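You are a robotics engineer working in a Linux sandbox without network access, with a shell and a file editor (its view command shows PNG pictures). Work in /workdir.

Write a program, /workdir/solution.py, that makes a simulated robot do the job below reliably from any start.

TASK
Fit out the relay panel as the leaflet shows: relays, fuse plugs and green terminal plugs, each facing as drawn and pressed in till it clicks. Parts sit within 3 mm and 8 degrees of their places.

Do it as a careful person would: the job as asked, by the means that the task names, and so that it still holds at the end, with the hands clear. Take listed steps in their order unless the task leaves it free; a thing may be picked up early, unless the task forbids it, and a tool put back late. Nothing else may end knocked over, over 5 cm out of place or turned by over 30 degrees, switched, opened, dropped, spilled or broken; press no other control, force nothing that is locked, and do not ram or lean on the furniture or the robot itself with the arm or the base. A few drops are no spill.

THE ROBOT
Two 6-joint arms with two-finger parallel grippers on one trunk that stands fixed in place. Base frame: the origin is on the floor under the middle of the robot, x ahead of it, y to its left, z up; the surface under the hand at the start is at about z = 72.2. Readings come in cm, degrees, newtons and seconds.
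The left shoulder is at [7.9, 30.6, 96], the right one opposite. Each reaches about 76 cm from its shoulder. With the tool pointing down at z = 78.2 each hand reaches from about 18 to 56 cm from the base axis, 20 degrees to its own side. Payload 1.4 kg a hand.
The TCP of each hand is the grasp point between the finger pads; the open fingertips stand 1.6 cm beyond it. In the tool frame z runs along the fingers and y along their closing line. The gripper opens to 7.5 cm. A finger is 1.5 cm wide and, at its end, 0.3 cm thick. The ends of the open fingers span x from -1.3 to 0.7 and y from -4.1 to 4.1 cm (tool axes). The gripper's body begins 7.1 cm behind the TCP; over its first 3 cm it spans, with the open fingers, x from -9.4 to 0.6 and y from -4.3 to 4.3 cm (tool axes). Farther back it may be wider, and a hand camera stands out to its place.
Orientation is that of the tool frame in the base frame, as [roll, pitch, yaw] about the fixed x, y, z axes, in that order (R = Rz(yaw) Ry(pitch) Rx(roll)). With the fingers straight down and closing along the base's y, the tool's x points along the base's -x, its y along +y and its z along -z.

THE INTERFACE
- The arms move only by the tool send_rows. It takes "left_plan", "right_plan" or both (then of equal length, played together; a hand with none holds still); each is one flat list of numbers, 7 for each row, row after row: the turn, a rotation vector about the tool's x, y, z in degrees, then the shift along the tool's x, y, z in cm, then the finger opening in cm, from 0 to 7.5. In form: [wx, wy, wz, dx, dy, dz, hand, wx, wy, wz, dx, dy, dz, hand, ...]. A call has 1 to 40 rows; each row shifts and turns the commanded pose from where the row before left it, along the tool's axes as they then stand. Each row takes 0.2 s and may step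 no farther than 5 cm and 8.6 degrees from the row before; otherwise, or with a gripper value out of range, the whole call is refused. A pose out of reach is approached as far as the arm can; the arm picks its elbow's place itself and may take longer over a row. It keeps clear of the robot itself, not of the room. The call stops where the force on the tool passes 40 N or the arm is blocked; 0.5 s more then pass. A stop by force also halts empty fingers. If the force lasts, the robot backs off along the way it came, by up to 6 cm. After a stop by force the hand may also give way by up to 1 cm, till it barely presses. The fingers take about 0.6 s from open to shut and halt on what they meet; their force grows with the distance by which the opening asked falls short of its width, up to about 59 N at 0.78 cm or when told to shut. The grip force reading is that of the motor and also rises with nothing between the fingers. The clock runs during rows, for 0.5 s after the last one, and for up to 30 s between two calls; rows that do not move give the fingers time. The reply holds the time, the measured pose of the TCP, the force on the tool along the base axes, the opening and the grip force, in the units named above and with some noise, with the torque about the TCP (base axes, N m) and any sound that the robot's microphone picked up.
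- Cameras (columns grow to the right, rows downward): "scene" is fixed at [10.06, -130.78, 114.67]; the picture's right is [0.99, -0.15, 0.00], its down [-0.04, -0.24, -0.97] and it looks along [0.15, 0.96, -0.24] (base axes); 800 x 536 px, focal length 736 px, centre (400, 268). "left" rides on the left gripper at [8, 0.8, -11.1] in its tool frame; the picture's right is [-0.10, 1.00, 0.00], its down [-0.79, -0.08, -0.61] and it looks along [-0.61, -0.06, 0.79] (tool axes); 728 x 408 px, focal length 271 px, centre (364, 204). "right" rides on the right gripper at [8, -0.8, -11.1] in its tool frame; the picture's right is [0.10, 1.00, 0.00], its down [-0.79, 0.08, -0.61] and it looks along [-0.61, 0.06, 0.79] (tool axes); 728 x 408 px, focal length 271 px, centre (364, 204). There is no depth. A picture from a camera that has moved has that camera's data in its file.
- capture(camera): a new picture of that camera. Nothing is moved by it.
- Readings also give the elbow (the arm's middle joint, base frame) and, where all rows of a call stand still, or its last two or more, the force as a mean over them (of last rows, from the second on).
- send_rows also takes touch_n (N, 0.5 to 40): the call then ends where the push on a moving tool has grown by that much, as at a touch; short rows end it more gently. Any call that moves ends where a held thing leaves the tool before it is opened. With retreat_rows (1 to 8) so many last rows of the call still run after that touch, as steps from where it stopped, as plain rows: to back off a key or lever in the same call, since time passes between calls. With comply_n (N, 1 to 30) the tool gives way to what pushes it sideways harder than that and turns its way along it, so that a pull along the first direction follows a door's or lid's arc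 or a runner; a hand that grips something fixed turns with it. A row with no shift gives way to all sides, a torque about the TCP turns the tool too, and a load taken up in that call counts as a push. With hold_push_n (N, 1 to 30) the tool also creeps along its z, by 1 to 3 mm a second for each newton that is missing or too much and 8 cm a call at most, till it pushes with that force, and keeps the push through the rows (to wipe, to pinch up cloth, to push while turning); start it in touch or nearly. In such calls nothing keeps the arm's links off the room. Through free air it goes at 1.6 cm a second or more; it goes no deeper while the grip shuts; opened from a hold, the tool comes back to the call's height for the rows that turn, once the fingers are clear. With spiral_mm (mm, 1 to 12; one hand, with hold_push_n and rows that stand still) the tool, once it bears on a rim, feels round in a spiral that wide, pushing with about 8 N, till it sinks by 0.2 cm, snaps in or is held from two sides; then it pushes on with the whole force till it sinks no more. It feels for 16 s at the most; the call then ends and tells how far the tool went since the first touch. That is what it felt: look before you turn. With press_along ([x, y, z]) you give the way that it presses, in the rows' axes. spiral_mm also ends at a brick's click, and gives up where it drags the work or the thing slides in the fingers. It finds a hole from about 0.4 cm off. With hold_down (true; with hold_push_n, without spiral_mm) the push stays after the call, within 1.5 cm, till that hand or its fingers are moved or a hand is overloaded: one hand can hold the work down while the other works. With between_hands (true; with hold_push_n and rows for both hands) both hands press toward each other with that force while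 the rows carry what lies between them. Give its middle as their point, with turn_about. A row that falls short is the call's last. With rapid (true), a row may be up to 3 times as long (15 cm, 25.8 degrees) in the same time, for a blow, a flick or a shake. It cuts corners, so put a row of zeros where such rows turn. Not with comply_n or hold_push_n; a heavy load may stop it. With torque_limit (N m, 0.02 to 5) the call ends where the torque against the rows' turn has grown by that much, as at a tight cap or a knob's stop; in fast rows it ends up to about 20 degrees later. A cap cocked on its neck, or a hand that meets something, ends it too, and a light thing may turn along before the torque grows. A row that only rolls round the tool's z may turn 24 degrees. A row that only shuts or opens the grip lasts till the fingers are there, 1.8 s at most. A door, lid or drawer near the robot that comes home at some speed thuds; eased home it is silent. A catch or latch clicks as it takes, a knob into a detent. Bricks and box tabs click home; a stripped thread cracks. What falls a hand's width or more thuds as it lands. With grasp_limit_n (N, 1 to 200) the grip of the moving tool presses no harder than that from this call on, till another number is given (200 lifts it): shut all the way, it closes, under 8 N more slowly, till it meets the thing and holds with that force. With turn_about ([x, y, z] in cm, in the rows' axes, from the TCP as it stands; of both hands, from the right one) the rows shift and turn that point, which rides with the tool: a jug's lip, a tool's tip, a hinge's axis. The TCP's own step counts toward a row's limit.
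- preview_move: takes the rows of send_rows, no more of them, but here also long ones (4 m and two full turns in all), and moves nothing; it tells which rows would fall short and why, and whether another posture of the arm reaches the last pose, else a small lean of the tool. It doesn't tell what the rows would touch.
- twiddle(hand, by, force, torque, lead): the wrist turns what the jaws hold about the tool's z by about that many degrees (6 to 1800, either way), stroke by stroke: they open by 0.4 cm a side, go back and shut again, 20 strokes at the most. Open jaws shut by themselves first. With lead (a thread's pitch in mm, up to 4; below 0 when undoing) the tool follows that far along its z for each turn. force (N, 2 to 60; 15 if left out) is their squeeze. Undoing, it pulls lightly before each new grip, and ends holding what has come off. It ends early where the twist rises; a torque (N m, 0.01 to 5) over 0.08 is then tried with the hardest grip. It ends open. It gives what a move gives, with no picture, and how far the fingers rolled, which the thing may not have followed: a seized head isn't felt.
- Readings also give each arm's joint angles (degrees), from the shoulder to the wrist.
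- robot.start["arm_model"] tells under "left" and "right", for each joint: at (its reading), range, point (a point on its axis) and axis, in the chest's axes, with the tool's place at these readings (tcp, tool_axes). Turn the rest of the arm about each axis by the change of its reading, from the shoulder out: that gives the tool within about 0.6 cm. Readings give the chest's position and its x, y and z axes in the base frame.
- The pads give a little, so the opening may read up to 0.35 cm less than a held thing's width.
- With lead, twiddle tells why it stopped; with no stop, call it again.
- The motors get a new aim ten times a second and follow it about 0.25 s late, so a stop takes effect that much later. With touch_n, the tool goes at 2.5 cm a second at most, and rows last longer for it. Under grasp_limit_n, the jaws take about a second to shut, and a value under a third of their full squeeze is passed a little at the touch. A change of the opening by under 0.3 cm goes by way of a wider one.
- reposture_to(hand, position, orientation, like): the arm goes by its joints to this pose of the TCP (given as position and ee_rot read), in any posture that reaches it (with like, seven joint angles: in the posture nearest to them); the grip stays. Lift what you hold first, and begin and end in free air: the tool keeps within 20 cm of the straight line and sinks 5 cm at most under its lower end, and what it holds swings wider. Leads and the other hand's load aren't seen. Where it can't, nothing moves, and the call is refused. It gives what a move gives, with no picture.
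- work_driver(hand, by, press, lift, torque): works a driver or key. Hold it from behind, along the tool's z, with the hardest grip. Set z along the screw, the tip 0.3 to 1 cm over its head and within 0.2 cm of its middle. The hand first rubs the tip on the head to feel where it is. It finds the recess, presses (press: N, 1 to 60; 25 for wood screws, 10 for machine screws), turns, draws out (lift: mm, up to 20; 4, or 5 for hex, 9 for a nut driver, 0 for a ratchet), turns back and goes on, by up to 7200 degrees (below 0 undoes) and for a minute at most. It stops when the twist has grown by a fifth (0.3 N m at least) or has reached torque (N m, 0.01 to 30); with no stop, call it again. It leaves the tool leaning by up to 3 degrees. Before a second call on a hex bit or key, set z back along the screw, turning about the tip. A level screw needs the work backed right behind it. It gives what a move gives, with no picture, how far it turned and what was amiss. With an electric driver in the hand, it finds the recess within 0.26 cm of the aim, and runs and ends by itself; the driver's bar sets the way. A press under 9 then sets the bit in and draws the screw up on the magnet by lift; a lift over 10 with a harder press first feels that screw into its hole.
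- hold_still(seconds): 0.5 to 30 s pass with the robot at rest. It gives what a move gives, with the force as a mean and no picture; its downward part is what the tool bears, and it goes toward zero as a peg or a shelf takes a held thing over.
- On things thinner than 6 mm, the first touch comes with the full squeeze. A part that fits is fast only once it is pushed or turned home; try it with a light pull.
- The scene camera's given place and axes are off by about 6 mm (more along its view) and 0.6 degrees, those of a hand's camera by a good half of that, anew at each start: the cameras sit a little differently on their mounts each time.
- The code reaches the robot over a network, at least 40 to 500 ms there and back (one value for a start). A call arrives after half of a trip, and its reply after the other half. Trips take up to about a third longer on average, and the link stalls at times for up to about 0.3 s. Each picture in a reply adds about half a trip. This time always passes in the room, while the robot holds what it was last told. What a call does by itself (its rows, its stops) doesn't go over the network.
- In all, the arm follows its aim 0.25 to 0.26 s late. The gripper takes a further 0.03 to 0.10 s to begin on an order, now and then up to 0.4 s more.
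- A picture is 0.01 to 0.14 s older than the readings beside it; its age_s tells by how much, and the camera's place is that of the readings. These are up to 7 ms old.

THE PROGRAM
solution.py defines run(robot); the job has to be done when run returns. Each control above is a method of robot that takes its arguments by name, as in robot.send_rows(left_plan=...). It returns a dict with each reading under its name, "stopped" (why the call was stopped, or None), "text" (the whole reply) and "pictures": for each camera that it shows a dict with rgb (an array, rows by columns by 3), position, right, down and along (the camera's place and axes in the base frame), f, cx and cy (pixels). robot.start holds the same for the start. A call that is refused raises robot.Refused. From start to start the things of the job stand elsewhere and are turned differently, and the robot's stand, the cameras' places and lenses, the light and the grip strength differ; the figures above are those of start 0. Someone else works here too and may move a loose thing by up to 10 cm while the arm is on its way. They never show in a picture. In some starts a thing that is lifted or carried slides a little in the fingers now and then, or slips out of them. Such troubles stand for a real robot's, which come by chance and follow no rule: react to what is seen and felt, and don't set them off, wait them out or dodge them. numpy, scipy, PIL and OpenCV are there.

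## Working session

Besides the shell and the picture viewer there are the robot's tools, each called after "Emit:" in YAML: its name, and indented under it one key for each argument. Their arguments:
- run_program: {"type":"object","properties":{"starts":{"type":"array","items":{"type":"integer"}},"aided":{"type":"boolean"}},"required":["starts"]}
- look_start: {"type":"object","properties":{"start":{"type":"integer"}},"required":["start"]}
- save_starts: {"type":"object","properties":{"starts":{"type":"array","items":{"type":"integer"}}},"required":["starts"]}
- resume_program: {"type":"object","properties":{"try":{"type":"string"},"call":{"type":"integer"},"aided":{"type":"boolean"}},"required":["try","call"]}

Start 0 reads:
clock: 0.0
left_position: [29.96, 39.64, 98.63]
left_ee_rot: [-179.8, -0.8, -179.5]
left_force: [1.2, -0.7, -0.3]
left_moment: [0.02, 0.03, 0.03]
left_width: 7.5
left_gripper_force: 0.0
left_joint angles: [-18.8, 6.7, 0.0, 96.2, 77.9, 90.0, -18.3]
left_elbow: [10.8, 31.6, 122.22]
right_position: [36.2, -27.71, 95.02]
right_ee_rot: [179.4, 0.1, -179.6]
right_force: [-0.2, -0.1, 0.5]
right_moment: [-0.01, -0.01, -0.03]
right_width: 7.5
right_gripper_force: 0.1
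right_joint angles: [3.6, 16.5, 0.0, 92.4, 71.0, 89.4, 3.1]
right_elbow: [15.51, -29.4, 121.3]
chest position: [-0.0, -0.0, 96.02]
chest axes: [[1.0, 0.0, 0.0], [0.0, 1.0, 0.0], [0.0, 0.0, 1.0]]
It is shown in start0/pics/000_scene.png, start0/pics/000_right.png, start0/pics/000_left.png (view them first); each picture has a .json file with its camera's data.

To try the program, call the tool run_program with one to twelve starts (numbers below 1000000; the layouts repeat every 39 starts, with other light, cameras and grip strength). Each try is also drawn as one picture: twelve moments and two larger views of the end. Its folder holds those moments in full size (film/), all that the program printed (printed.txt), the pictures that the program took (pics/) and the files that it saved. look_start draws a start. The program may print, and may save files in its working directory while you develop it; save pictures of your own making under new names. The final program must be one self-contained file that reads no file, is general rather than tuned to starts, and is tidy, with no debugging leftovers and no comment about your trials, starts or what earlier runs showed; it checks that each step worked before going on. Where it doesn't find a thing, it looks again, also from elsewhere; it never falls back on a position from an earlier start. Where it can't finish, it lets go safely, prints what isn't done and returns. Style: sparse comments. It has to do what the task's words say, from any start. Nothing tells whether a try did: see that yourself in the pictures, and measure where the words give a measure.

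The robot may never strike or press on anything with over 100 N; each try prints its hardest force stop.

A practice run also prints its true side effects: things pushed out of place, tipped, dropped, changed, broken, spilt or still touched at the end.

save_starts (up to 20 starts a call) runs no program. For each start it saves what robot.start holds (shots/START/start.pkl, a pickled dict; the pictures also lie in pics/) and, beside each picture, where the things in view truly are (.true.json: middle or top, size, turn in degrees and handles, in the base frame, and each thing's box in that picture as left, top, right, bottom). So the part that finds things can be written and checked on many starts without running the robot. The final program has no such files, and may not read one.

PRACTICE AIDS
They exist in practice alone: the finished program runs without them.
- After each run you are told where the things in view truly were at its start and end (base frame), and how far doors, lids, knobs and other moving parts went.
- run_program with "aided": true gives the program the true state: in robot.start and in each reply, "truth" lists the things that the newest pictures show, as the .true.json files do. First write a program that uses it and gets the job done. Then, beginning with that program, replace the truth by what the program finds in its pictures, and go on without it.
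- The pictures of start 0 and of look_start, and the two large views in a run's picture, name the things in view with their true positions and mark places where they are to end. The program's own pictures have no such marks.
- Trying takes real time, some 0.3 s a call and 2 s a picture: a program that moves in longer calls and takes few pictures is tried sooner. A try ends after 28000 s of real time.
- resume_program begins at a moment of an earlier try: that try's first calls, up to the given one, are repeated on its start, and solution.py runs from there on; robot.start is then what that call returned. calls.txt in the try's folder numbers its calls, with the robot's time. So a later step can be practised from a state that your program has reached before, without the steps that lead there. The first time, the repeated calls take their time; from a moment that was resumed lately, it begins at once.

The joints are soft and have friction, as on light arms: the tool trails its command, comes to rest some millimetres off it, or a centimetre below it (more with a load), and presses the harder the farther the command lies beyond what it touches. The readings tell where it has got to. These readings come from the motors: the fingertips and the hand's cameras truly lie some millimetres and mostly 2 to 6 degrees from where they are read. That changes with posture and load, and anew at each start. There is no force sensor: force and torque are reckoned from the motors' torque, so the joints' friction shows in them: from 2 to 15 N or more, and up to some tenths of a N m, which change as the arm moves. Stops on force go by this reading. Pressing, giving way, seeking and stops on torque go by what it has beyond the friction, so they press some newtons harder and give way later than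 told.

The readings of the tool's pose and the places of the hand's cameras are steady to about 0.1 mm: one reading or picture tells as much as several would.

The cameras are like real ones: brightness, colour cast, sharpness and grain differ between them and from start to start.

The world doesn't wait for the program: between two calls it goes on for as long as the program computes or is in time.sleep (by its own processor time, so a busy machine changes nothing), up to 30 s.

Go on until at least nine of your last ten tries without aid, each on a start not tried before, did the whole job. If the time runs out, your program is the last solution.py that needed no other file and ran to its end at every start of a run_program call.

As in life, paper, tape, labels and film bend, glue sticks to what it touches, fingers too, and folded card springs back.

```bash
cd /workdir; ls -laR . | head -50; cat start0/pics/*.json; nproc; free -g; python3 -c "import cv2, numpy, scipy; print(cv2.__version__, numpy.__version__, scipy.__version__)"; pip list 2>/dev/null
```

```text
.:
total 16
drwxr-xr-x  4 agent agent 4096 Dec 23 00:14 .
drwxr-xr-x 22 root  root  4096 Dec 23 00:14 ..
drwxr-xr-x  2 agent agent 4096 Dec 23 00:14 pics
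drwxr-xr-x  3 agent agent 4096 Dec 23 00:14 start0

./pics:
total 8
drwxr-xr-x 2 agent agent 4096 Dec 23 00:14 .
drwxr-xr-x 4 agent agent 4096 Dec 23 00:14 ..

./start0:
total 12
drwxr-xr-x 3 agent agent 4096 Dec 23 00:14 .
drwxr-xr-x 4 agent agent 4096 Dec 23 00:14 ..
drwxr-xr-x 2 agent agent 4096 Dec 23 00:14 pics

./start0/pics:
total 1420
drwxr-xr-x 2 agent agent   4096 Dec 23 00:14 .
drwxr-xr-x 3 agent agent   4096 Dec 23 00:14 ..
-rw-r--r-- 1 agent agent    194 Jan  1  1970 000_left.json
-rw-r--r-- 1 agent agent 428886 Jan  1  1970 000_left.png
-rw-r--r-- 1 agent agent    197 Jan  1  1970 000_right.json
-rw-r--r-- 1 agent agent 415001 Jan  1  1970 000_right.png
-rw-r--r-- 1 agent agent    198 Jan  1  1970 000_scene.json
-rw-r--r-- 1 agent agent 584192 Jan  1  1970 000_scene.png
{"position": [22.05, 40.44, 109.86], "right": [0.0901, 0.996, -0.0073], "down": [0.796, -0.0675, 0.6014], "along": [0.5985, -0.06, -0.7989], "f": 271.2, "cx": 364.0, "cy": 204.0, "age_s": 0.041}{"position": [28.22, -28.66, 106.19], "right": [-0.1038, 0.9946, 0.0079], "down": [0.7856, 0.0771, 0.6141], "along": [0.6101, 0.0699, -0.7893], "f": 271.2, "cx": 364.0, "cy": 204.0, "age_s": 0.053}{"position": [10.06, -130.78, 114.67], "right": [0.9883, -0.1528, 0.0], "down": [-0.0372, -0.2409, -0.9698], "along": [0.1482, 0.9584, -0.2438], "f": 736.3, "cx": 400.0, "cy": 268.0, "age_s": 0.028}2
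               total        used        free      shared  buff/cache   available
Mem:               3           0           3           0           0           3
Swap:              0           0           0
4.12.0 2.3.5 1.16.1
```

View /workdir/start0/pics/000_scene.png

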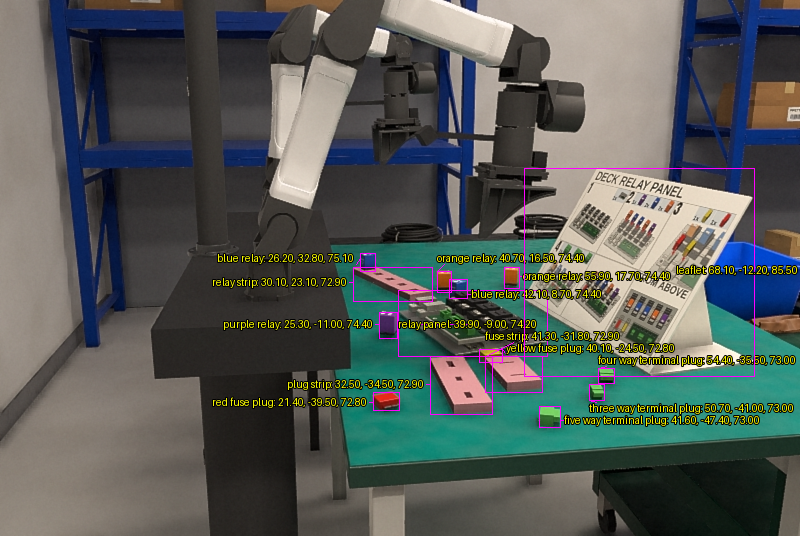

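View /workdir/start0/pics/000_right.png

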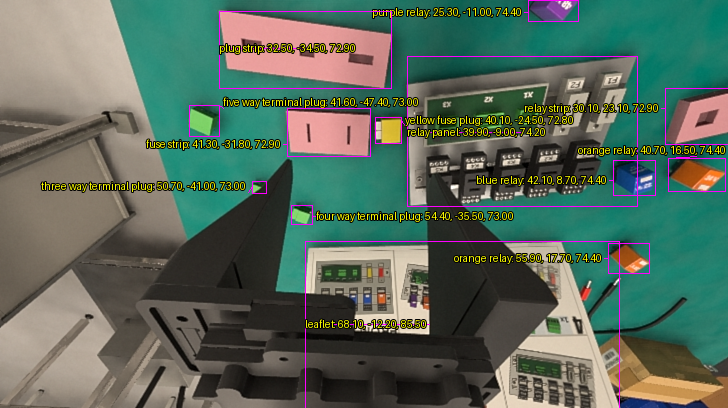

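View /workdir/start0/pics/000_left.png

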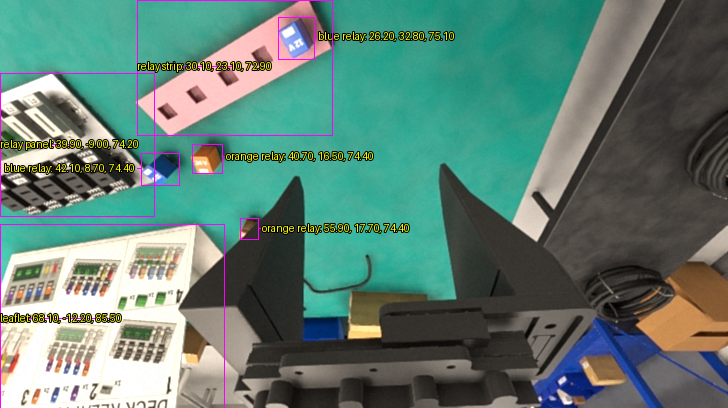

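Emit:
save_starts:
  starts: [0,1,2,3,4,5,6,7,8,9,10,11,12,13,14,15,16,17,18,19]

```text
shots/0: start.pkl, pics/000_scene.true.json, pics/000_right.true.json, pics/000_left.true.json
shots/1: start.pkl, pics/000_scene.true.json, pics/000_right.true.json, pics/000_left.true.json
shots/2: start.pkl, pics/000_scene.true.json, pics/000_right.true.json, pics/000_left.true.json
shots/3: start.pkl, pics/000_scene.true.json, pics/000_right.true.json, pics/000_left.true.json
shots/4: start.pkl, pics/000_scene.true.json, pics/000_right.true.json, pics/000_left.true.json
shots/5: start.pkl, pics/000_scene.true.json, pics/000_right.true.json, pics/000_left.true.json
shots/6: start.pkl, pics/000_scene.true.json, pics/000_right.true.json, pics/000_left.true.json
shots/7: start.pkl, pics/000_scene.true.json, pics/000_right.true.json, pics/000_left.true.json
shots/8: start.pkl, pics/000_scene.true.json, pics/000_right.true.json, pics/000_left.true.json
shots/9: start.pkl, pics/000_scene.true.json, pics/000_right.true.json, pics/000_left.true.json
shots/10: start.pkl, pics/000_scene.true.json, pics/000_right.true.json, pics/000_left.true.json
shots/11: start.pkl, pics/000_scene.true.json, pics/000_right.true.json, pics/000_left.true.json
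shots/12: start.pkl, pics/000_scene.true.json, pics/000_right.true.json, pics/000_left.true.json
shots/13: start.pkl, pics/000_scene.true.json, pics/000_right.true.json, pics/000_left.true.json
shots/14: start.pkl, pics/000_scene.true.json, pics/000_right.true.json, pics/000_left.true.json
shots/15: start.pkl, pics/000_scene.true.json, pics/000_right.true.json, pics/000_left.true.json
shots/16: start.pkl, pics/000_scene.true.json, pics/000_right.true.json, pics/000_left.true.json
shots/17: start.pkl, pics/000_scene.true.json, pics/000_right.true.json, pics/000_left.true.json
shots/18: start.pkl, pics/000_scene.true.json, pics/000_right.true.json, pics/000_left.true.json
shots/19: start.pkl, pics/000_scene.true.json, pics/000_right.true.json, pics/000_left.true.json
```

Emit:
save_starts:
  starts: [20,21,22,23,24,25,26,27,28,29,30,31,32,33,34,35,36,37,38]

```text
shots/20: start.pkl, pics/000_scene.true.json, pics/000_right.true.json, pics/000_left.true.json
shots/21: start.pkl, pics/000_scene.true.json, pics/000_right.true.json, pics/000_left.true.json
shots/22: start.pkl, pics/000_scene.true.json, pics/000_right.true.json, pics/000_left.true.json
shots/23: start.pkl, pics/000_scene.true.json, pics/000_right.true.json, pics/000_left.true.json
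shots/24: start.pkl, pics/000_scene.true.json, pics/000_right.true.json, pics/000_left.true.json
shots/25: start.pkl, pics/000_scene.true.json, pics/000_right.true.json, pics/000_left.true.json
shots/26: start.pkl, pics/000_scene.true.json, pics/000_right.true.json, pics/000_left.true.json
shots/27: start.pkl, pics/000_scene.true.json, pics/000_right.true.json, pics/000_left.true.json
shots/28: start.pkl, pics/000_scene.true.json, pics/000_right.true.json, pics/000_left.true.json
shots/29: start.pkl, pics/000_scene.true.json, pics/000_right.true.json, pics/000_left.true.json
shots/30: start.pkl, pics/000_scene.true.json, pics/000_right.true.json, pics/000_left.true.json
shots/31: start.pkl, pics/000_scene.true.json, pics/000_right.true.json, pics/000_left.true.json
shots/32: start.pkl, pics/000_scene.true.json, pics/000_right.true.json, pics/000_left.true.json
shots/33: start.pkl, pics/000_scene.true.json, pics/000_right.true.json, pics/000_left.true.json
shots/34: start.pkl, pics/000_scene.true.json, pics/000_right.true.json, pics/000_left.true.json
shots/35: start.pkl, pics/000_scene.true.json, pics/000_right.true.json, pics/000_left.true.json
shots/36: start.pkl, pics/000_scene.true.json, pics/000_right.true.json, pics/000_left.true.json
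shots/37: start.pkl, pics/000_scene.true.json, pics/000_right.true.json, pics/000_left.true.json
shots/38: start.pkl, pics/000_scene.true.json, pics/000_right.true.json, pics/000_left.true.json
```

```bash
cd /workdir; ls -R shots/0; cat shots/0/pics/000_scene.true.json; echo; python3 -c "
import pickle
d=pickle.load(open('shots/0/start.pkl','rb'))
for k,v in d.items():
    if k=='pictures':
        for c,p in v.items(): print(c,{a:(b if a!='rgb' else b.shape) for a,b in p.items()})
    else: print(k,repr(v))
"; python3 -c "help('modules')" 2>/dev/null | tail -80; which gcc g++ cc clang
```

```text
shots/0:
pics
start.pkl

shots/0/pics:
000_left.json
000_left.png
000_left.true.json
000_right.json
000_right.png
000_right.true.json
000_scene.json
000_scene.png
000_scene.true.json
{"time_s": 0.0, "things": [{"name": "relay panel", "centre": [39.9, -9.0, 74.2], "size": [25.0, 17.0, 4.0], "yaw": -77.0, "tilt": 0, "foot_top_z": [72.2, 76.2], "box": [398, 290, 547, 356]}, {"name": "orange relay", "centre": [40.7, 16.5, 74.4], "size": [2.2, 2.8, 4.4], "yaw": 85.0, "tilt": 0, "foot_top_z": [72.2, 76.5], "box": [437, 271, 451, 292]}, {"name": "blue relay", "centre": [26.2, 32.8, 75.1], "size": [2.2, 2.8, 4.4], "yaw": -68.0, "tilt": 0, "foot_top_z": [72.9, 77.2], "box": [360, 253, 375, 271]}, {"name": "blue relay", "centre": [42.1, 8.7, 74.4], "size": [2.2, 2.8, 4.4], "yaw": -61.0, "tilt": 0, "foot_top_z": [72.2, 76.5], "box": [449, 279, 467, 298]}, {"name": "orange relay", "centre": [55.9, 17.7, 74.4], "size": [2.2, 2.8, 4.4], "yaw": -112.0, "tilt": 0, "foot_top_z": [72.2, 76.5], "box": [504, 267, 519, 288]}, {"name": "purple relay", "centre": [25.3, -11.0, 74.4], "size": [2.2, 2.8, 4.4], "yaw": -112.0, "tilt": 0, "foot_top_z": [72.2, 76.5], "box": [379, 312, 397, 338]}, {"name":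 "red fuse plug", "centre": [21.4, -39.5, 72.8], "size": [1.3, 3.0, 3.2], "yaw": 107.0, "tilt": 90, "foot_top_z": [72.2, 73.5], "box": [373, 392, 399, 410]}, {"name": "yellow fuse plug", "centre": [40.1, -24.5, 72.8], "size": [1.3, 3.0, 3.2], "yaw": 99.0, "tilt": 90, "foot_top_z": [72.2, 73.5], "box": [479, 349, 502, 362]}, {"name": "three way terminal plug", "centre": [50.7, -41.0, 73.0], "size": [1.5, 1.6, 2.6], "yaw": 171.0, "tilt": 90, "foot_top_z": [72.2, 73.8], "box": [589, 384, 604, 400]}, {"name": "five way terminal plug", "centre": [41.6, -47.4, 73.0], "size": [2.5, 1.6, 2.6], "yaw": -111.0, "tilt": 90, "foot_top_z": [72.2, 73.8], "box": [539, 406, 560, 427]}, {"name": "four way terminal plug", "centre": [54.4, -35.5, 73.0], "size": [2.0, 1.6, 2.6], "yaw": 164.0, "tilt": 90, "foot_top_z": [72.2, 73.8], "box": [598, 368, 614, 383]}, {"name": "fuse strip", "centre": [41.3, -31.8, 72.9], "size": [10.0, 5.2, 1.4], "yaw": -86.0, "tilt": 0, "foot_top_z": [72.2, 73.6], "box": [485, 356, 542, 392]}, {"name": "plug strip", "centre": [32.5, -34.5, 72.9], "size": [17.4, 5.2, 1.4], "yaw": -90.0, "tilt": 0, "foot_top_z": [72.2, 73.6], "box": [430, 356, 492, 414]}, {"name": "relay strip", "centre": [30.1, 23.1, 72.9], "size": [26.0, 5.2, 1.4], "yaw": -68.0, "tilt": 0, "foot_top_z": [72.2, 73.6], "box": [353, 267, 432, 301]}, {"name": "leaflet", "centre": [68.1, -12.2, 85.5], "size": [42.0, 19.3, 26.5], "yaw": -81.0, "tilt": 0, "foot_top_z": [72.2, 98.7], "box": [524, 168, 754, 376]}]}
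stopped None
text 'clock: 0.0\nleft_position: [29.96, 39.64, 98.63]\nleft_ee_rot: [-179.8, -0.8, -179.5]\nleft_force: [1.2, -0.7, -0.3]\nleft_moment: [0.02, 0.03, 0.03]\nleft_width: 7.5\nleft_gripper_force: 0.0\nleft_joint angles: [-18.8, 6.7, 0.0, 96.2, 77.9, 90.0, -18.3]\nleft_elbow: [10.8, 31.6, 122.22]\nright_position: [36.2, -27.71, 95.02]\nright_ee_rot: [179.4, 0.1, -179.6]\nright_force: [-0.2, -0.1, 0.5]\nright_moment: [-0.01, -0.01, -0.03]\nright_width: 7.5\nright_gripper_force: 0.1\nright_joint angles: [3.6, 16.5, 0.0, 92.4, 71.0, 89.4, 3.1]\nright_elbow: [15.51, -29.4, 121.3]\nchest position: [-0.0, -0.0, 96.02]\nchest axes: [[1.0, 0.0, 0.0], [0.0, 1.0, 0.0], [0.0, 0.0, 1.0]]'
clock 0.0
left_position [29.96, 39.64, 98.63]
left_ee_rot [-179.8, -0.8, -179.5]
left_force [1.2, -0.7, -0.3]
left_moment [0.02, 0.03, 0.03]
left_width 7.5
left_gripper_force 0.0
left_joint angles [-18.8, 6.7, 0.0, 96.2, 77.9, 90.0, -18.3]
left_elbow [10.8, 31.6, 122.22]
right_position [36.2, -27.71, 95.02]
right_ee_rot [179.4, 0.1, -179.6]
right_force [-0.2, -0.1, 0.5]
right_moment [-0.01, -0.01, -0.03]
right_width 7.5
right_gripper_force 0.1
right_joint angles [3.6, 16.5, 0.0, 92.4, 71.0, 89.4, 3.1]
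right_elbow [15.51, -29.4, 121.3]
chest position [-0.0, -0.0, 96.02]
chest axes [[1.0, 0.0, 0.0], [0.0, 1.0, 0.0], [0.0, 0.0, 1.0]]
scene {'position': array([  10.06, -130.78,  114.67]), 'right': array([ 0.9883, -0.1528,  0.    ]), 'down': array([-0.0372, -0.2409, -0.9698]), 'along': array([ 0.1482,  0.9584, -0.2438]), 'f': 736.3, 'cx': 400.0, 'cy': 268.0, 'age_s': 0.028, 'rgb': (536, 800, 3)}
right {'position': array([ 28.22, -28.66, 106.19]), 'right': array([-0.1038,  0.9946,  0.0079]), 'down': array([0.7856, 0.0771, 0.6141]), 'along': array([ 0.6101,  0.0699, -0.7893]), 'f': 271.2, 'cx': 364.0, 'cy': 204.0, 'age_s': 0.053, 'rgb': (408, 728, 3)}
left {'position': array([ 22.05,  40.44, 109.86]), 'right': array([ 0.0901,  0.996 , -0.0073]), 'down': array([ 0.796 , -0.0675,  0.6014]), 'along': array([ 0.5985, -0.06  , -0.7989]), 'f': 271.2, 'cx': 364.0, 'cy': 204.0, 'age_s': 0.041, 'rgb': (408, 728, 3)}
arm_model {'left': {'at': [-18.84, 6.71, 0.0, 96.16, 77.94, 90.02, -18.33], 'range': [[-148.0, 173.0], [-88.0, 118.0], [0.0, 0.0], [2.0, 175.0], [-88.0, 88.0], [2.0, 178.0], [-118.0, 118.0]], 'point': [[6.0, 30.0, -4.09], [7.89, 30.64, 0.0], [7.89, 30.64, 0.0], [10.81, 31.64, 26.22], [34.68, 39.79, 26.61], [38.32, 41.03, 19.16], [34.53, 39.74, 15.68]], 'axis': [[0.0, 0.0, -1.0], [-0.323, 0.9464, 0.0], [0.0, 0.0, 0.0], [-0.323, 0.9464, 0.0], [-0.323, 0.9464, 0.0], [0.9463, 0.3229, -0.0141], [0.0135, 0.0042, 0.9999]], 'slides': [False, False, False, False, False, False, False], 'tcp': [29.96, 39.64, 2.64], 'tool_axes': [[-0.9999, -0.0089, 0.0135], [-0.0089, 1.0, -0.0041], [-0.0135, -0.0042, -0.9999]]}, 'right': {'at': [3.57, 16.46, 0.0, 92.41, 70.99, 89.43, 3.12], 'range': [[-148.0, 173.0], [-88.0, 118.0], [0.0, 0.0], [2.0, 175.0], [-88.0, 88.0], [2.0, 178.0], [-118.0, 118.0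]], 'point': [[6.0, -30.0, -4.09], [8.0, -29.87, 0.0], [8.0, -29.87, 0.0], [15.46, -29.41, 25.32], [40.54, -27.84, 23.07], [44.5, -27.6, 15.68], [40.56, -27.81, 12.14]], 'axis': [[0.0, 0.0, 1.0], [-0.0623, 0.9981, 0.0], [0.0, 0.0, 0.0], [-0.0623, 0.9981, 0.0], [-0.0623, 0.9981, 0.0], [-0.9981, -0.0623, -0.0026], [0.002, 0.0101, -0.9999]], 'slides': [False, False, False, False, False, False, False], 'tcp': [36.19, -27.71, -0.96], 'tool_axes': [[-1.0, -0.0079, -0.0021], [-0.0079, 0.9999, 0.01], [0.002, 0.0101, -0.9999]]}}
__future__          _string             fileinput           resource
__hello__           _strptime           fnmatch             rlcompleter
__phello__          _struct             fractions           robot_link
_abc                _suggestions        fsspec              runpy
_aix_support        _symtable           ftplib              sched
_android_support    _sysconfig          functools           scipy
_apple_support      _sysconfigdata__linux_x86_64-linux-gnu gc                  secrets
_ast                _testbuffer         genericpath         select
_asyncio            _testcapi           getopt              selectors
_bisect             _testclinic         getpass             shelve
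_blake2             _testclinic_limited gettext             shlex
_bz2                _testexternalinspection glfw                shutil
_codecs             _testimportmultiple glob                signal
_codecs_cn          _testinternalcapi   graphlib            site
_codecs_hk          _testlimitedcapi    grp                 smtplib
_codecs_iso2022     _testmultiphase     gzip                socket
_codecs_jp          _testsinglephase    hashlib             socketserver
_codecs_kr          _thread             heapq               sqlite3
_codecs_tw          _threading_local    hmac                sre_compile
_collections        _tokenize           html                sre_constants
_collections_abc    _tracemalloc        http                sre_parse
_colorize           _typing             idlelib             ssl
_compat_pickle      _uuid               imaplib             stat
_compression        _warnings           importlib           statistics
_contextvars        _weakref            importlib_resources string
_csv                _weakrefset         inspect             stringprep
_ctypes             _xxtestfuzz         io                  struct
_ctypes_test        _zoneinfo           ipaddress           subprocess
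_curses             abc                 itertools           symtable
_curses_panel       absl                json                sys
_datetime           antigravity         keyword             sysconfig
_dbm                argparse            linecache           syslog
_decimal            array               locale              tabnanny
_elementtree        ast                 logging             tarfile
_functools          asyncio             lzma                tempfile
_gdbm               atexit              mailbox             termios
_hashlib            base64              marshal             test
_heapq              bdb                 math                textwrap
_imp                binascii            mimetypes           this
_interpchannels     bisect              mmap                threading
_interpqueues       builtins            modulefinder        time
_interpreters       bz2                 mujoco              timeit
_io                 cProfile            multiprocessing     tkinter
_ios_support        calendar            netrc               token
_json               cmath               ntpath              tokenize
_locale             cmd                 nturl2path          tomllib
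_lsprof             code                numbers             trace
_lzma               codecs              numpy               traceback
_markupbase         codeop              opcode              tracemalloc
_md5                collections         operator            tty
_multibytecodec     colorsys            optparse            turtle
_multiprocessing    compileall          os                  turtledemo
_opcode             concurrent          pathlib             types
_opcode_metadata    configparser        pdb                 typing
_operator           contextlib          pickle              typing_extensions
_osx_support        contextvars         pickletools         unicodedata
_pickle             copy                pkgutil             unittest
_posixshmem         copyreg             platform            urllib
_posixsubprocess    csv                 plistlib            uuid
_py_abc             ctypes              poplib              venv
_pydatetime         curses              posix               warnings
_pydecimal          cv2                 posixpath           wave
_pyio               dataclasses         pprint              weakref
_pylong             datetime            profile             webbrowser
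_pyrepl             dbm                 pstats              wsgiref
_queue              decimal             pty                 xml
_random             difflib             pwd                 xmlrpc
_sha1               dis                 py_compile          xxlimited
_sha2               doctest             pyclbr              xxlimited_35
_sha3               email               pydoc               xxsubtype
_signal             encodings           pydoc_data          zipapp
_sitebuiltins       ensurepip           pyexpat             zipfile
_socket             enum                queue               zipimport
_sqlite3            errno               quopri              zipp
_sre                etils               random              zlib
_ssl                faulthandler        re                  zoneinfo

Enter any module name to get more help.  Or, type "modules spam" to search
for modules whose name or summary contain the string "spam".
which: no gcc in (/usr/local/sbin:/usr/local/bin:/usr/sbin:/usr/bin:/sbin:/bin)
which: no g++ in (/usr/local/sbin:/usr/local/bin:/usr/sbin:/usr/bin:/sbin:/bin)
which: no cc in (/usr/local/sbin:/usr/local/bin:/usr/sbin:/usr/bin:/sbin:/bin)
which: no clang in (/usr/local/sbin:/usr/local/bin:/usr/sbin:/usr/bin:/sbin:/bin)
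```

```bash
cd /workdir; cat > dump.py <<'E'
import json,sys,glob
def truth(s):
    out=[]
    for c in ('scene','right','left'):
        for t in json.load(open(f'shots/{s}/pics/000_{c}.true.json'))['things']:
            if not any(o['name']==t['name'] and o['centre']==t['centre'] for o in out):
                t['cams']=c[0]; out.append(t)
            else:
                [o for o in out if o['name']==t['name'] and o['centre']==t['centre']][0]['cams']+=c[0]
    return out
if __name__=='__main__':
  for s in map(int,sys.argv[1:]):
    print('---',s)
    for t in truth(s): print(' ',t['name'][:18],t['centre'],t['size'] if 'strip' in t['name'] or 'panel' in t['name'] else '',t['yaw'],t['tilt'],t['cams'],{k:v for k,v in t.items() if k not in('name','centre','size','yaw','tilt','foot_top_z','box','cams')} or '')
E
python3 dump.py $(seq 0 12)
```

```text
--- 0
  relay panel [39.9, -9.0, 74.2] [25.0, 17.0, 4.0] -77.0 0 srl 
  orange relay [40.7, 16.5, 74.4]  85.0 0 srl 
  blue relay [26.2, 32.8, 75.1]  -68.0 0 srl 
  blue relay [42.1, 8.7, 74.4]  -61.0 0 srl 
  orange relay [55.9, 17.7, 74.4]  -112.0 0 srl 
  purple relay [25.3, -11.0, 74.4]  -112.0 0 srl 
  red fuse plug [21.4, -39.5, 72.8]  107.0 90 srl 
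  yellow fuse plug [40.1, -24.5, 72.8]  99.0 90 srl 
  three way terminal [50.7, -41.0, 73.0]  171.0 90 srl 
  five way terminal  [41.6, -47.4, 73.0]  -111.0 90 srl 
  four way terminal  [54.4, -35.5, 73.0]  164.0 90 srl 
  fuse strip [41.3, -31.8, 72.9] [10.0, 5.2, 1.4] -86.0 0 srl 
  plug strip [32.5, -34.5, 72.9] [17.4, 5.2, 1.4] -90.0 0 srl 
  relay strip [30.1, 23.1, 72.9] [26.0, 5.2, 1.4] -68.0 0 srl 
  leaflet [68.1, -12.2, 85.5]  -81.0 0 srl 
--- 1
  relay panel [61.3, 3.4, 74.2] [25.0, 17.0, 4.0] -94.0 0 srl 
  orange relay [47.7, 6.7, 74.4]  130.0 0 srl 
  blue relay [51.4, 45.7, 75.1]  -89.0 0 srl 
  blue relay [64.7, 28.0, 74.4]  -94.0 0 srl 
  orange relay [42.0, 6.3, 74.4]  -143.0 0 srl 
  purple relay [42.9, 18.4, 74.4]  149.0 0 srl 
  red fuse plug [65.0, -35.7, 72.8]  124.0 90 srl 
  yellow fuse plug [41.9, -2.7, 72.8]  22.0 90 srl 
  three way terminal [41.7, -18.8, 73.0]  107.0 90 srl 
  five way terminal  [68.9, -28.8, 73.0]  -95.0 90 srl 
  four way terminal  [47.2, -22.6, 73.0]  22.0 90 srl 
  relay strip [51.6, 35.3, 72.9] [26.0, 5.2, 1.4] -89.0 0 srl 
  plug strip [52.5, -24.5, 72.9] [17.4, 5.2, 1.4] -90.0 0 srl 
--- 2
  relay panel [40.5, 7.4, 74.2] [25.0, 17.0, 4.0] -92.0 0 srl 
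  orange relay [45.0, 30.3, 73.6]  -106.0 90 srl 
  blue relay [41.0, 48.4, 75.1]  -99.0 0 srl 
  blue relay [25.4, 1.7, 74.4]  142.0 0 srl 
  orange relay [49.1, 28.5, 74.4]  111.0 0 srl 
  purple relay [27.4, 12.1, 74.4]  173.0 0 srl 
  red fuse plug [20.8, -14.0, 72.8]  -148.0 90 srl 
  yellow fuse plug [52.0, -29.6, 72.8]  40.0 90 srl 
  three way terminal [51.5, -9.9, 73.0]  159.0 90 srl 
  five way terminal  [26.1, 8.5, 73.0]  -162.0 90 srl 
  four way terminal  [40.1, -7.7, 73.0]  -102.0 90 srl 
  plug strip [32.5, -19.5, 72.9] [17.4, 5.2, 1.4] -90.0 0 srl 
  fuse strip [43.5, -16.5, 72.9] [10.0, 5.2, 1.4] -90.0 0 srl 
  relay strip [39.4, 38.1, 72.9] [26.0, 5.2, 1.4] -99.0 0 srl 
  leaflet [66.5, 3.7, 85.5]  -81.0 0 srl 
--- 3
  relay panel [43.5, -5.5, 74.2] [25.0, 17.0, 4.0] 11.0 0 srl 
  orange relay [47.0, 12.1, 74.4]  -91.0 0 srl 
  blue relay [46.3, 41.1, 75.1]  -82.0 0 srl 
  blue relay [35.4, 24.5, 74.4]  177.0 0 srl 
  orange relay [34.3, 16.5, 74.4]  -142.0 0 srl 
  purple relay [58.3, 16.5, 74.4]  19.0 0 srl 
  red fuse plug [51.8, -35.9, 72.8]  121.0 90 srl 
  yellow fuse plug [52.6, -19.1, 72.8]  -175.0 90 srl 
  three way terminal [60.8, -39.6, 73.0]  17.0 90 srl 
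  five way terminal  [34.2, -21.4, 73.0]  -58.0 90 srl 
  four way terminal  [65.0, -35.0, 73.0]  33.0 90 srl 
  plug strip [42.5, -29.5, 72.9] [17.4, 5.2, 1.4] -90.0 0 srl 
  relay strip [47.8, 30.8, 72.9] [26.0, 5.2, 1.4] -82.0 0 srl 
  fuse strip [53.5, -26.5, 72.9] [10.0, 5.2, 1.4] -90.0 0 srl 
--- 4
  relay panel [48.0, -6.0, 74.2] [25.0, 17.0, 4.0] -92.0 0 srl 
  orange relay [32.5, -7.5, 74.4]  165.0 0 srl 
  blue relay [44.9, 35.8, 75.1]  -85.0 0 srl 
  blue relay [29.9, 7.1, 74.4]  28.0 0 srl 
  orange relay [54.0, 17.3, 74.4]  -140.0 0 srl 
  purple relay [30.7, 0.2, 74.4]  -73.0 0 srl 
  red fuse plug [66.1, -34.3, 72.8]  46.0 90 srl 
  yellow fuse plug [34.9, -28.5, 72.8]  108.0 90 srl 
  three way terminal [49.9, -21.8, 73.0]  153.0 90 srl 
  five way terminal  [47.3, -44.9, 73.0]  -172.0 90 srl 
  four way terminal  [57.4, -23.2, 73.0]  -24.0 90 srl 
  plug strip [42.5, -34.5, 72.9] [17.4, 5.2, 1.4] -90.0 0 srl 
  relay strip [45.7, 25.4, 72.9] [26.0, 5.2, 1.4] -85.0 0 srl 
  fuse strip [53.5, -31.5, 72.9] [10.0, 5.2, 1.4] -90.0 0 srl 
--- 5
  relay panel [39.8, -7.4, 74.2] [25.0, 17.0, 4.0] -91.0 0 srl 
  orange relay [48.9, 11.0, 74.4]  -6.0 0 srl 
  blue relay [34.0, 36.6, 75.1]  -87.0 0 srl 
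  blue relay [24.2, 20.6, 74.4]  12.0 0 srl 
  orange relay [24.4, 28.8, 74.4]  170.0 0 srl 
  purple relay [43.3, 16.8, 74.4]  -51.0 0 srl 
  red fuse plug [48.6, -23.4, 72.8]  -163.0 90 srl 
  yellow fuse plug [38.0, -26.2, 72.8]  19.0 90 srl 
  three way terminal [26.7, 1.3, 73.0]  -82.0 90 srl 
  five way terminal  [45.5, -48.0, 73.0]  116.0 90 srl 
  four way terminal  [22.7, -28.2, 73.0]  97.0 90 srl 
  relay strip [34.5, 26.2, 72.9] [26.0, 5.2, 1.4] -87.0 0 srl 
  plug strip [32.5, -34.5, 72.9] [17.4, 5.2, 1.4] -90.0 0 srl 
  fuse strip [43.5, -31.5, 72.9] [10.0, 5.2, 1.4] -90.0 0 srl 
  leaflet [62.6, -12.2, 85.5]  -88.0 0 srl 
  banana plug [64.9, 22.4, 72.6]  -175.0 0 srl 
--- 6
  relay panel [44.5, 7.0, 74.2] [25.0, 17.0, 4.0] -90.0 0 srl 
  orange relay [58.7, 29.2, 74.4]  120.0 0 srl 
  blue relay [43.8, 47.1, 75.1]  -92.0 0 srl 
  blue relay [34.5, 30.4, 74.4]  -63.0 0 srl 
  orange relay [36.8, 35.5, 74.4]  -108.0 0 srl 
  purple relay [24.2, 16.0, 74.4]  -36.0 0 srl 
  red fuse plug [50.7, -27.1, 72.8]  -108.0 90 srl 
  yellow fuse plug [28.2, -30.9, 72.8]  -34.0 90 srl 
  three way terminal [55.2, -12.4, 73.0]  49.0 90 srl 
  five way terminal  [27.8, 10.7, 73.0]  -75.0 90 srl 
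  four way terminal  [32.3, -10.6, 73.0]  -7.0 90 srl 
  relay strip [43.5, 36.7, 72.9] [26.0, 5.2, 1.4] -92.0 0 srl 
  plug strip [37.5, -19.5, 72.9] [17.4, 5.2, 1.4] -90.0 0 srl 
  fuse strip [48.5, -16.5, 72.9] [10.0, 5.2, 1.4] -90.0 0 srl 
  banana plug [71.2, 33.1, 72.6]  -165.0 0 srl 
  leaflet [69.6, -6.2, 85.5]  -86.0 0 srl 
--- 7
  relay panel [37.1, 2.4, 74.2] [25.0, 17.0, 4.0] 137.0 0 srl 
  orange relay [55.1, 7.9, 74.4]  84.0 0 srl 
  blue relay [42.0, 41.9, 75.1]  -90.0 0 srl 
  blue relay [48.8, 23.3, 74.4]  30.0 0 srl 
  orange relay [61.0, 23.3, 74.4]  -11.0 0 srl 
  purple relay [32.4, 30.6, 74.4]  -149.0 0 srl 
  red fuse plug [43.5, -15.5, 72.8]  -95.0 90 srl 
  yellow fuse plug [49.5, -32.6, 72.8]  87.0 90 srl 
  three way terminal [24.7, -33.5, 73.0]  -61.0 90 srl 
  five way terminal  [43.4, -36.2, 73.0]  159.0 90 srl 
  four way terminal  [26.6, -23.3, 73.0]  -33.0 90 srl 
  plug strip [37.5, -24.5, 72.9] [17.4, 5.2, 1.4] -90.0 0 srl 
  fuse strip [48.5, -21.5, 72.9] [10.0, 5.2, 1.4] -90.0 0 srl 
  relay strip [42.0, 31.5, 72.9] [26.0, 5.2, 1.4] -90.0 0 srl 
  leaflet [70.9, -4.1, 85.5]  -82.0 0 srl 
--- 8
  relay panel [45.4, 2.3, 74.2] [25.0, 17.0, 4.0] -4.0 0 srl 
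  orange relay [29.7, 15.1, 74.4]  90.0 0 srl 
  blue relay [32.3, 42.9, 75.1]  -64.0 0 srl 
  blue relay [60.7, -14.3, 74.4]  151.0 0 srl 
  orange relay [48.0, 35.0, 74.4]  87.0 0 srl 
  purple relay [50.0, 20.9, 74.4]  132.0 0 srl 
  red fuse plug [31.2, -24.0, 72.8]  92.0 90 srl 
  yellow fuse plug [52.1, -12.9, 72.8]  163.0 90 srl 
  three way terminal [35.7, -13.5, 73.0]  82.0 90 srl 
  five way terminal  [33.3, -35.5, 73.0]  -90.0 90 srl 
  four way terminal  [50.9, -36.5, 73.0]  -143.0 90 srl 
  relay strip [36.8, 33.6, 72.9] [26.0, 5.2, 1.4] -64.0 0 srl 
  plug strip [42.5, -24.5, 72.9] [17.4, 5.2, 1.4] -90.0 0 srl 
--- 9
  relay panel [49.5, 2.0, 74.2] [25.0, 17.0, 4.0] -90.0 0 srl 
  orange relay [62.2, 17.7, 74.4]  -80.0 0 srl 
  blue relay [41.8, 44.7, 75.1]  -85.0 0 srl 
  blue relay [32.9, 20.9, 74.4]  8.0 0 srl 
  orange relay [37.8, 17.2, 74.4]  153.0 0 srl 
  purple relay [56.9, 25.1, 74.4]  78.0 0 srl 
  red fuse plug [49.7, -37.6, 72.8]  -4.0 90 srl 
  yellow fuse plug [33.8, 11.2, 72.8]  -16.0 90 srl 
  three way terminal [36.5, -16.8, 73.0]  162.0 90 srl 
  five way terminal  [35.6, -0.2, 73.0]  88.0 90 srl 
  four way terminal  [36.6, -14.3, 73.0]  82.0 90 srl 
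  plug strip [42.5, -24.5, 72.9] [17.4, 5.2, 1.4] -90.0 0 srl 
  relay strip [42.7, 34.3, 72.9] [26.0, 5.2, 1.4] -85.0 0 srl 
  fuse strip [53.5, -21.5, 72.9] [10.0, 5.2, 1.4] -90.0 0 srl 
  leaflet [74.3, -7.8, 85.5]  -103.0 0 srl 
--- 10
  relay panel [46.0, -10.6, 74.2] [25.0, 17.0, 4.0] -98.0 0 srl 
  orange relay [52.0, 25.8, 74.4]  101.0 0 srl 
  blue relay [41.9, 33.3, 75.1]  -91.0 0 srl 
  blue relay [27.0, -2.7, 74.4]  109.0 0 srl 
  orange relay [24.6, 9.0, 74.4]  20.0 0 srl 
  purple relay [50.9, 8.0, 74.4]  -30.0 0 srl 
  red fuse plug [34.0, -46.2, 72.8]  170.0 90 srl 
  yellow fuse plug [28.1, -13.0, 72.8]  72.0 90 srl 
  three way terminal [44.4, -38.4, 73.0]  167.0 90 srl 
  five way terminal  [31.1, -29.2, 73.0]  19.0 90 srl 
  four way terminal  [65.2, -38.7, 73.0]  45.0 90 srl 
  plug strip [37.5, -34.5, 72.9] [17.4, 5.2, 1.4] -90.0 0 srl 
  relay strip [41.7, 22.9, 72.9] [26.0, 5.2, 1.4] -91.0 0 srl 
  fuse strip [48.5, -31.5, 72.9] [10.0, 5.2, 1.4] -90.0 0 srl 
--- 11
  relay panel [46.4, -0.4, 74.2] [25.0, 17.0, 4.0] -96.0 0 srl 
  orange relay [27.5, 18.4, 74.4]  139.0 0 srl 
  blue relay [43.4, 44.3, 75.1]  -91.0 0 srl 
  blue relay [44.1, 16.7, 74.4]  172.0 0 srl 
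  orange relay [51.2, 30.0, 74.4]  66.0 0 srl 
  purple relay [60.8, 36.0, 74.4]  -52.0 0 srl 
  red fuse plug [51.4, -35.8, 72.8]  -25.0 90 srl 
  yellow fuse plug [55.0, -25.9, 72.8]  47.0 90 srl 
  three way terminal [33.1, -17.6, 73.0]  48.0 90 srl 
  five way terminal  [29.8, -2.7, 73.0]  -120.0 90 srl 
  four way terminal  [26.5, -19.3, 73.0]  -95.0 90 srl 
  plug strip [37.5, -24.5, 72.9] [17.4, 5.2, 1.4] -90.0 0 srl 
  fuse strip [48.5, -21.5, 72.9] [10.0, 5.2, 1.4] -90.0 0 srl 
  relay strip [43.2, 33.9, 72.9] [26.0, 5.2, 1.4] -91.0 0 srl 
  leaflet [70.0, -7.9, 85.5]  -95.0 0 srl 
--- 12
  relay panel [49.5, -3.0, 74.2] [25.0, 17.0, 4.0] 90.0 0 srl 
  orange relay [36.2, -10.2, 74.4]  -113.0 0 srl 
  blue relay [44.6, 39.5, 75.1]  -85.0 0 srl 
  blue relay [55.8, 15.7, 74.4]  77.0 0 srl 
  orange relay [62.0, 24.6, 74.4]  -154.0 0 srl 
  purple relay [34.3, 1.9, 74.4]  -35.0 0 srl 
  red fuse plug [35.3, -37.2, 72.8]  48.0 90 srl 
  yellow fuse plug [30.8, -12.4, 72.8]  -103.0 90 srl 
  three way terminal [29.7, -2.4, 73.0]  -106.0 90 srl 
  five way terminal  [48.9, -18.2, 73.0]  144.0 90 srl 
  four way terminal  [58.0, -27.2, 73.0]  -54.0 90 srl 
  plug strip [42.5, -29.5, 72.9] [17.4, 5.2, 1.4] -90.0 0 srl 
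  fuse strip [53.5, -26.5, 72.9] [10.0, 5.2, 1.4] -90.0 0 srl 
  relay strip [45.5, 29.1, 72.9] [26.0, 5.2, 1.4] -85.0 0 srl 
  leaflet [72.7, -7.6, 85.5]  -92.0 0 srl 
```

```bash
cd /workdir; mkdir -p v; python3 -c "
import cv2,numpy as np
a=cv2.imread('shots/0/pics/000_scene.png')[160:440,330:770]
cv2.imwrite('v/a.png',cv2.resize(a,None,fx=3.5,fy=3.5,interpolation=cv2.INTER_CUBIC))
ims=[cv2.imread(f'shots/{s}/pics/000_scene.png') for s in range(1,7)]
cv2.imwrite('v/b.png',np.vstack([np.hstack(ims[i:i+2]) for i in (0,2,4)]))
"
```

```text
(no output)
```

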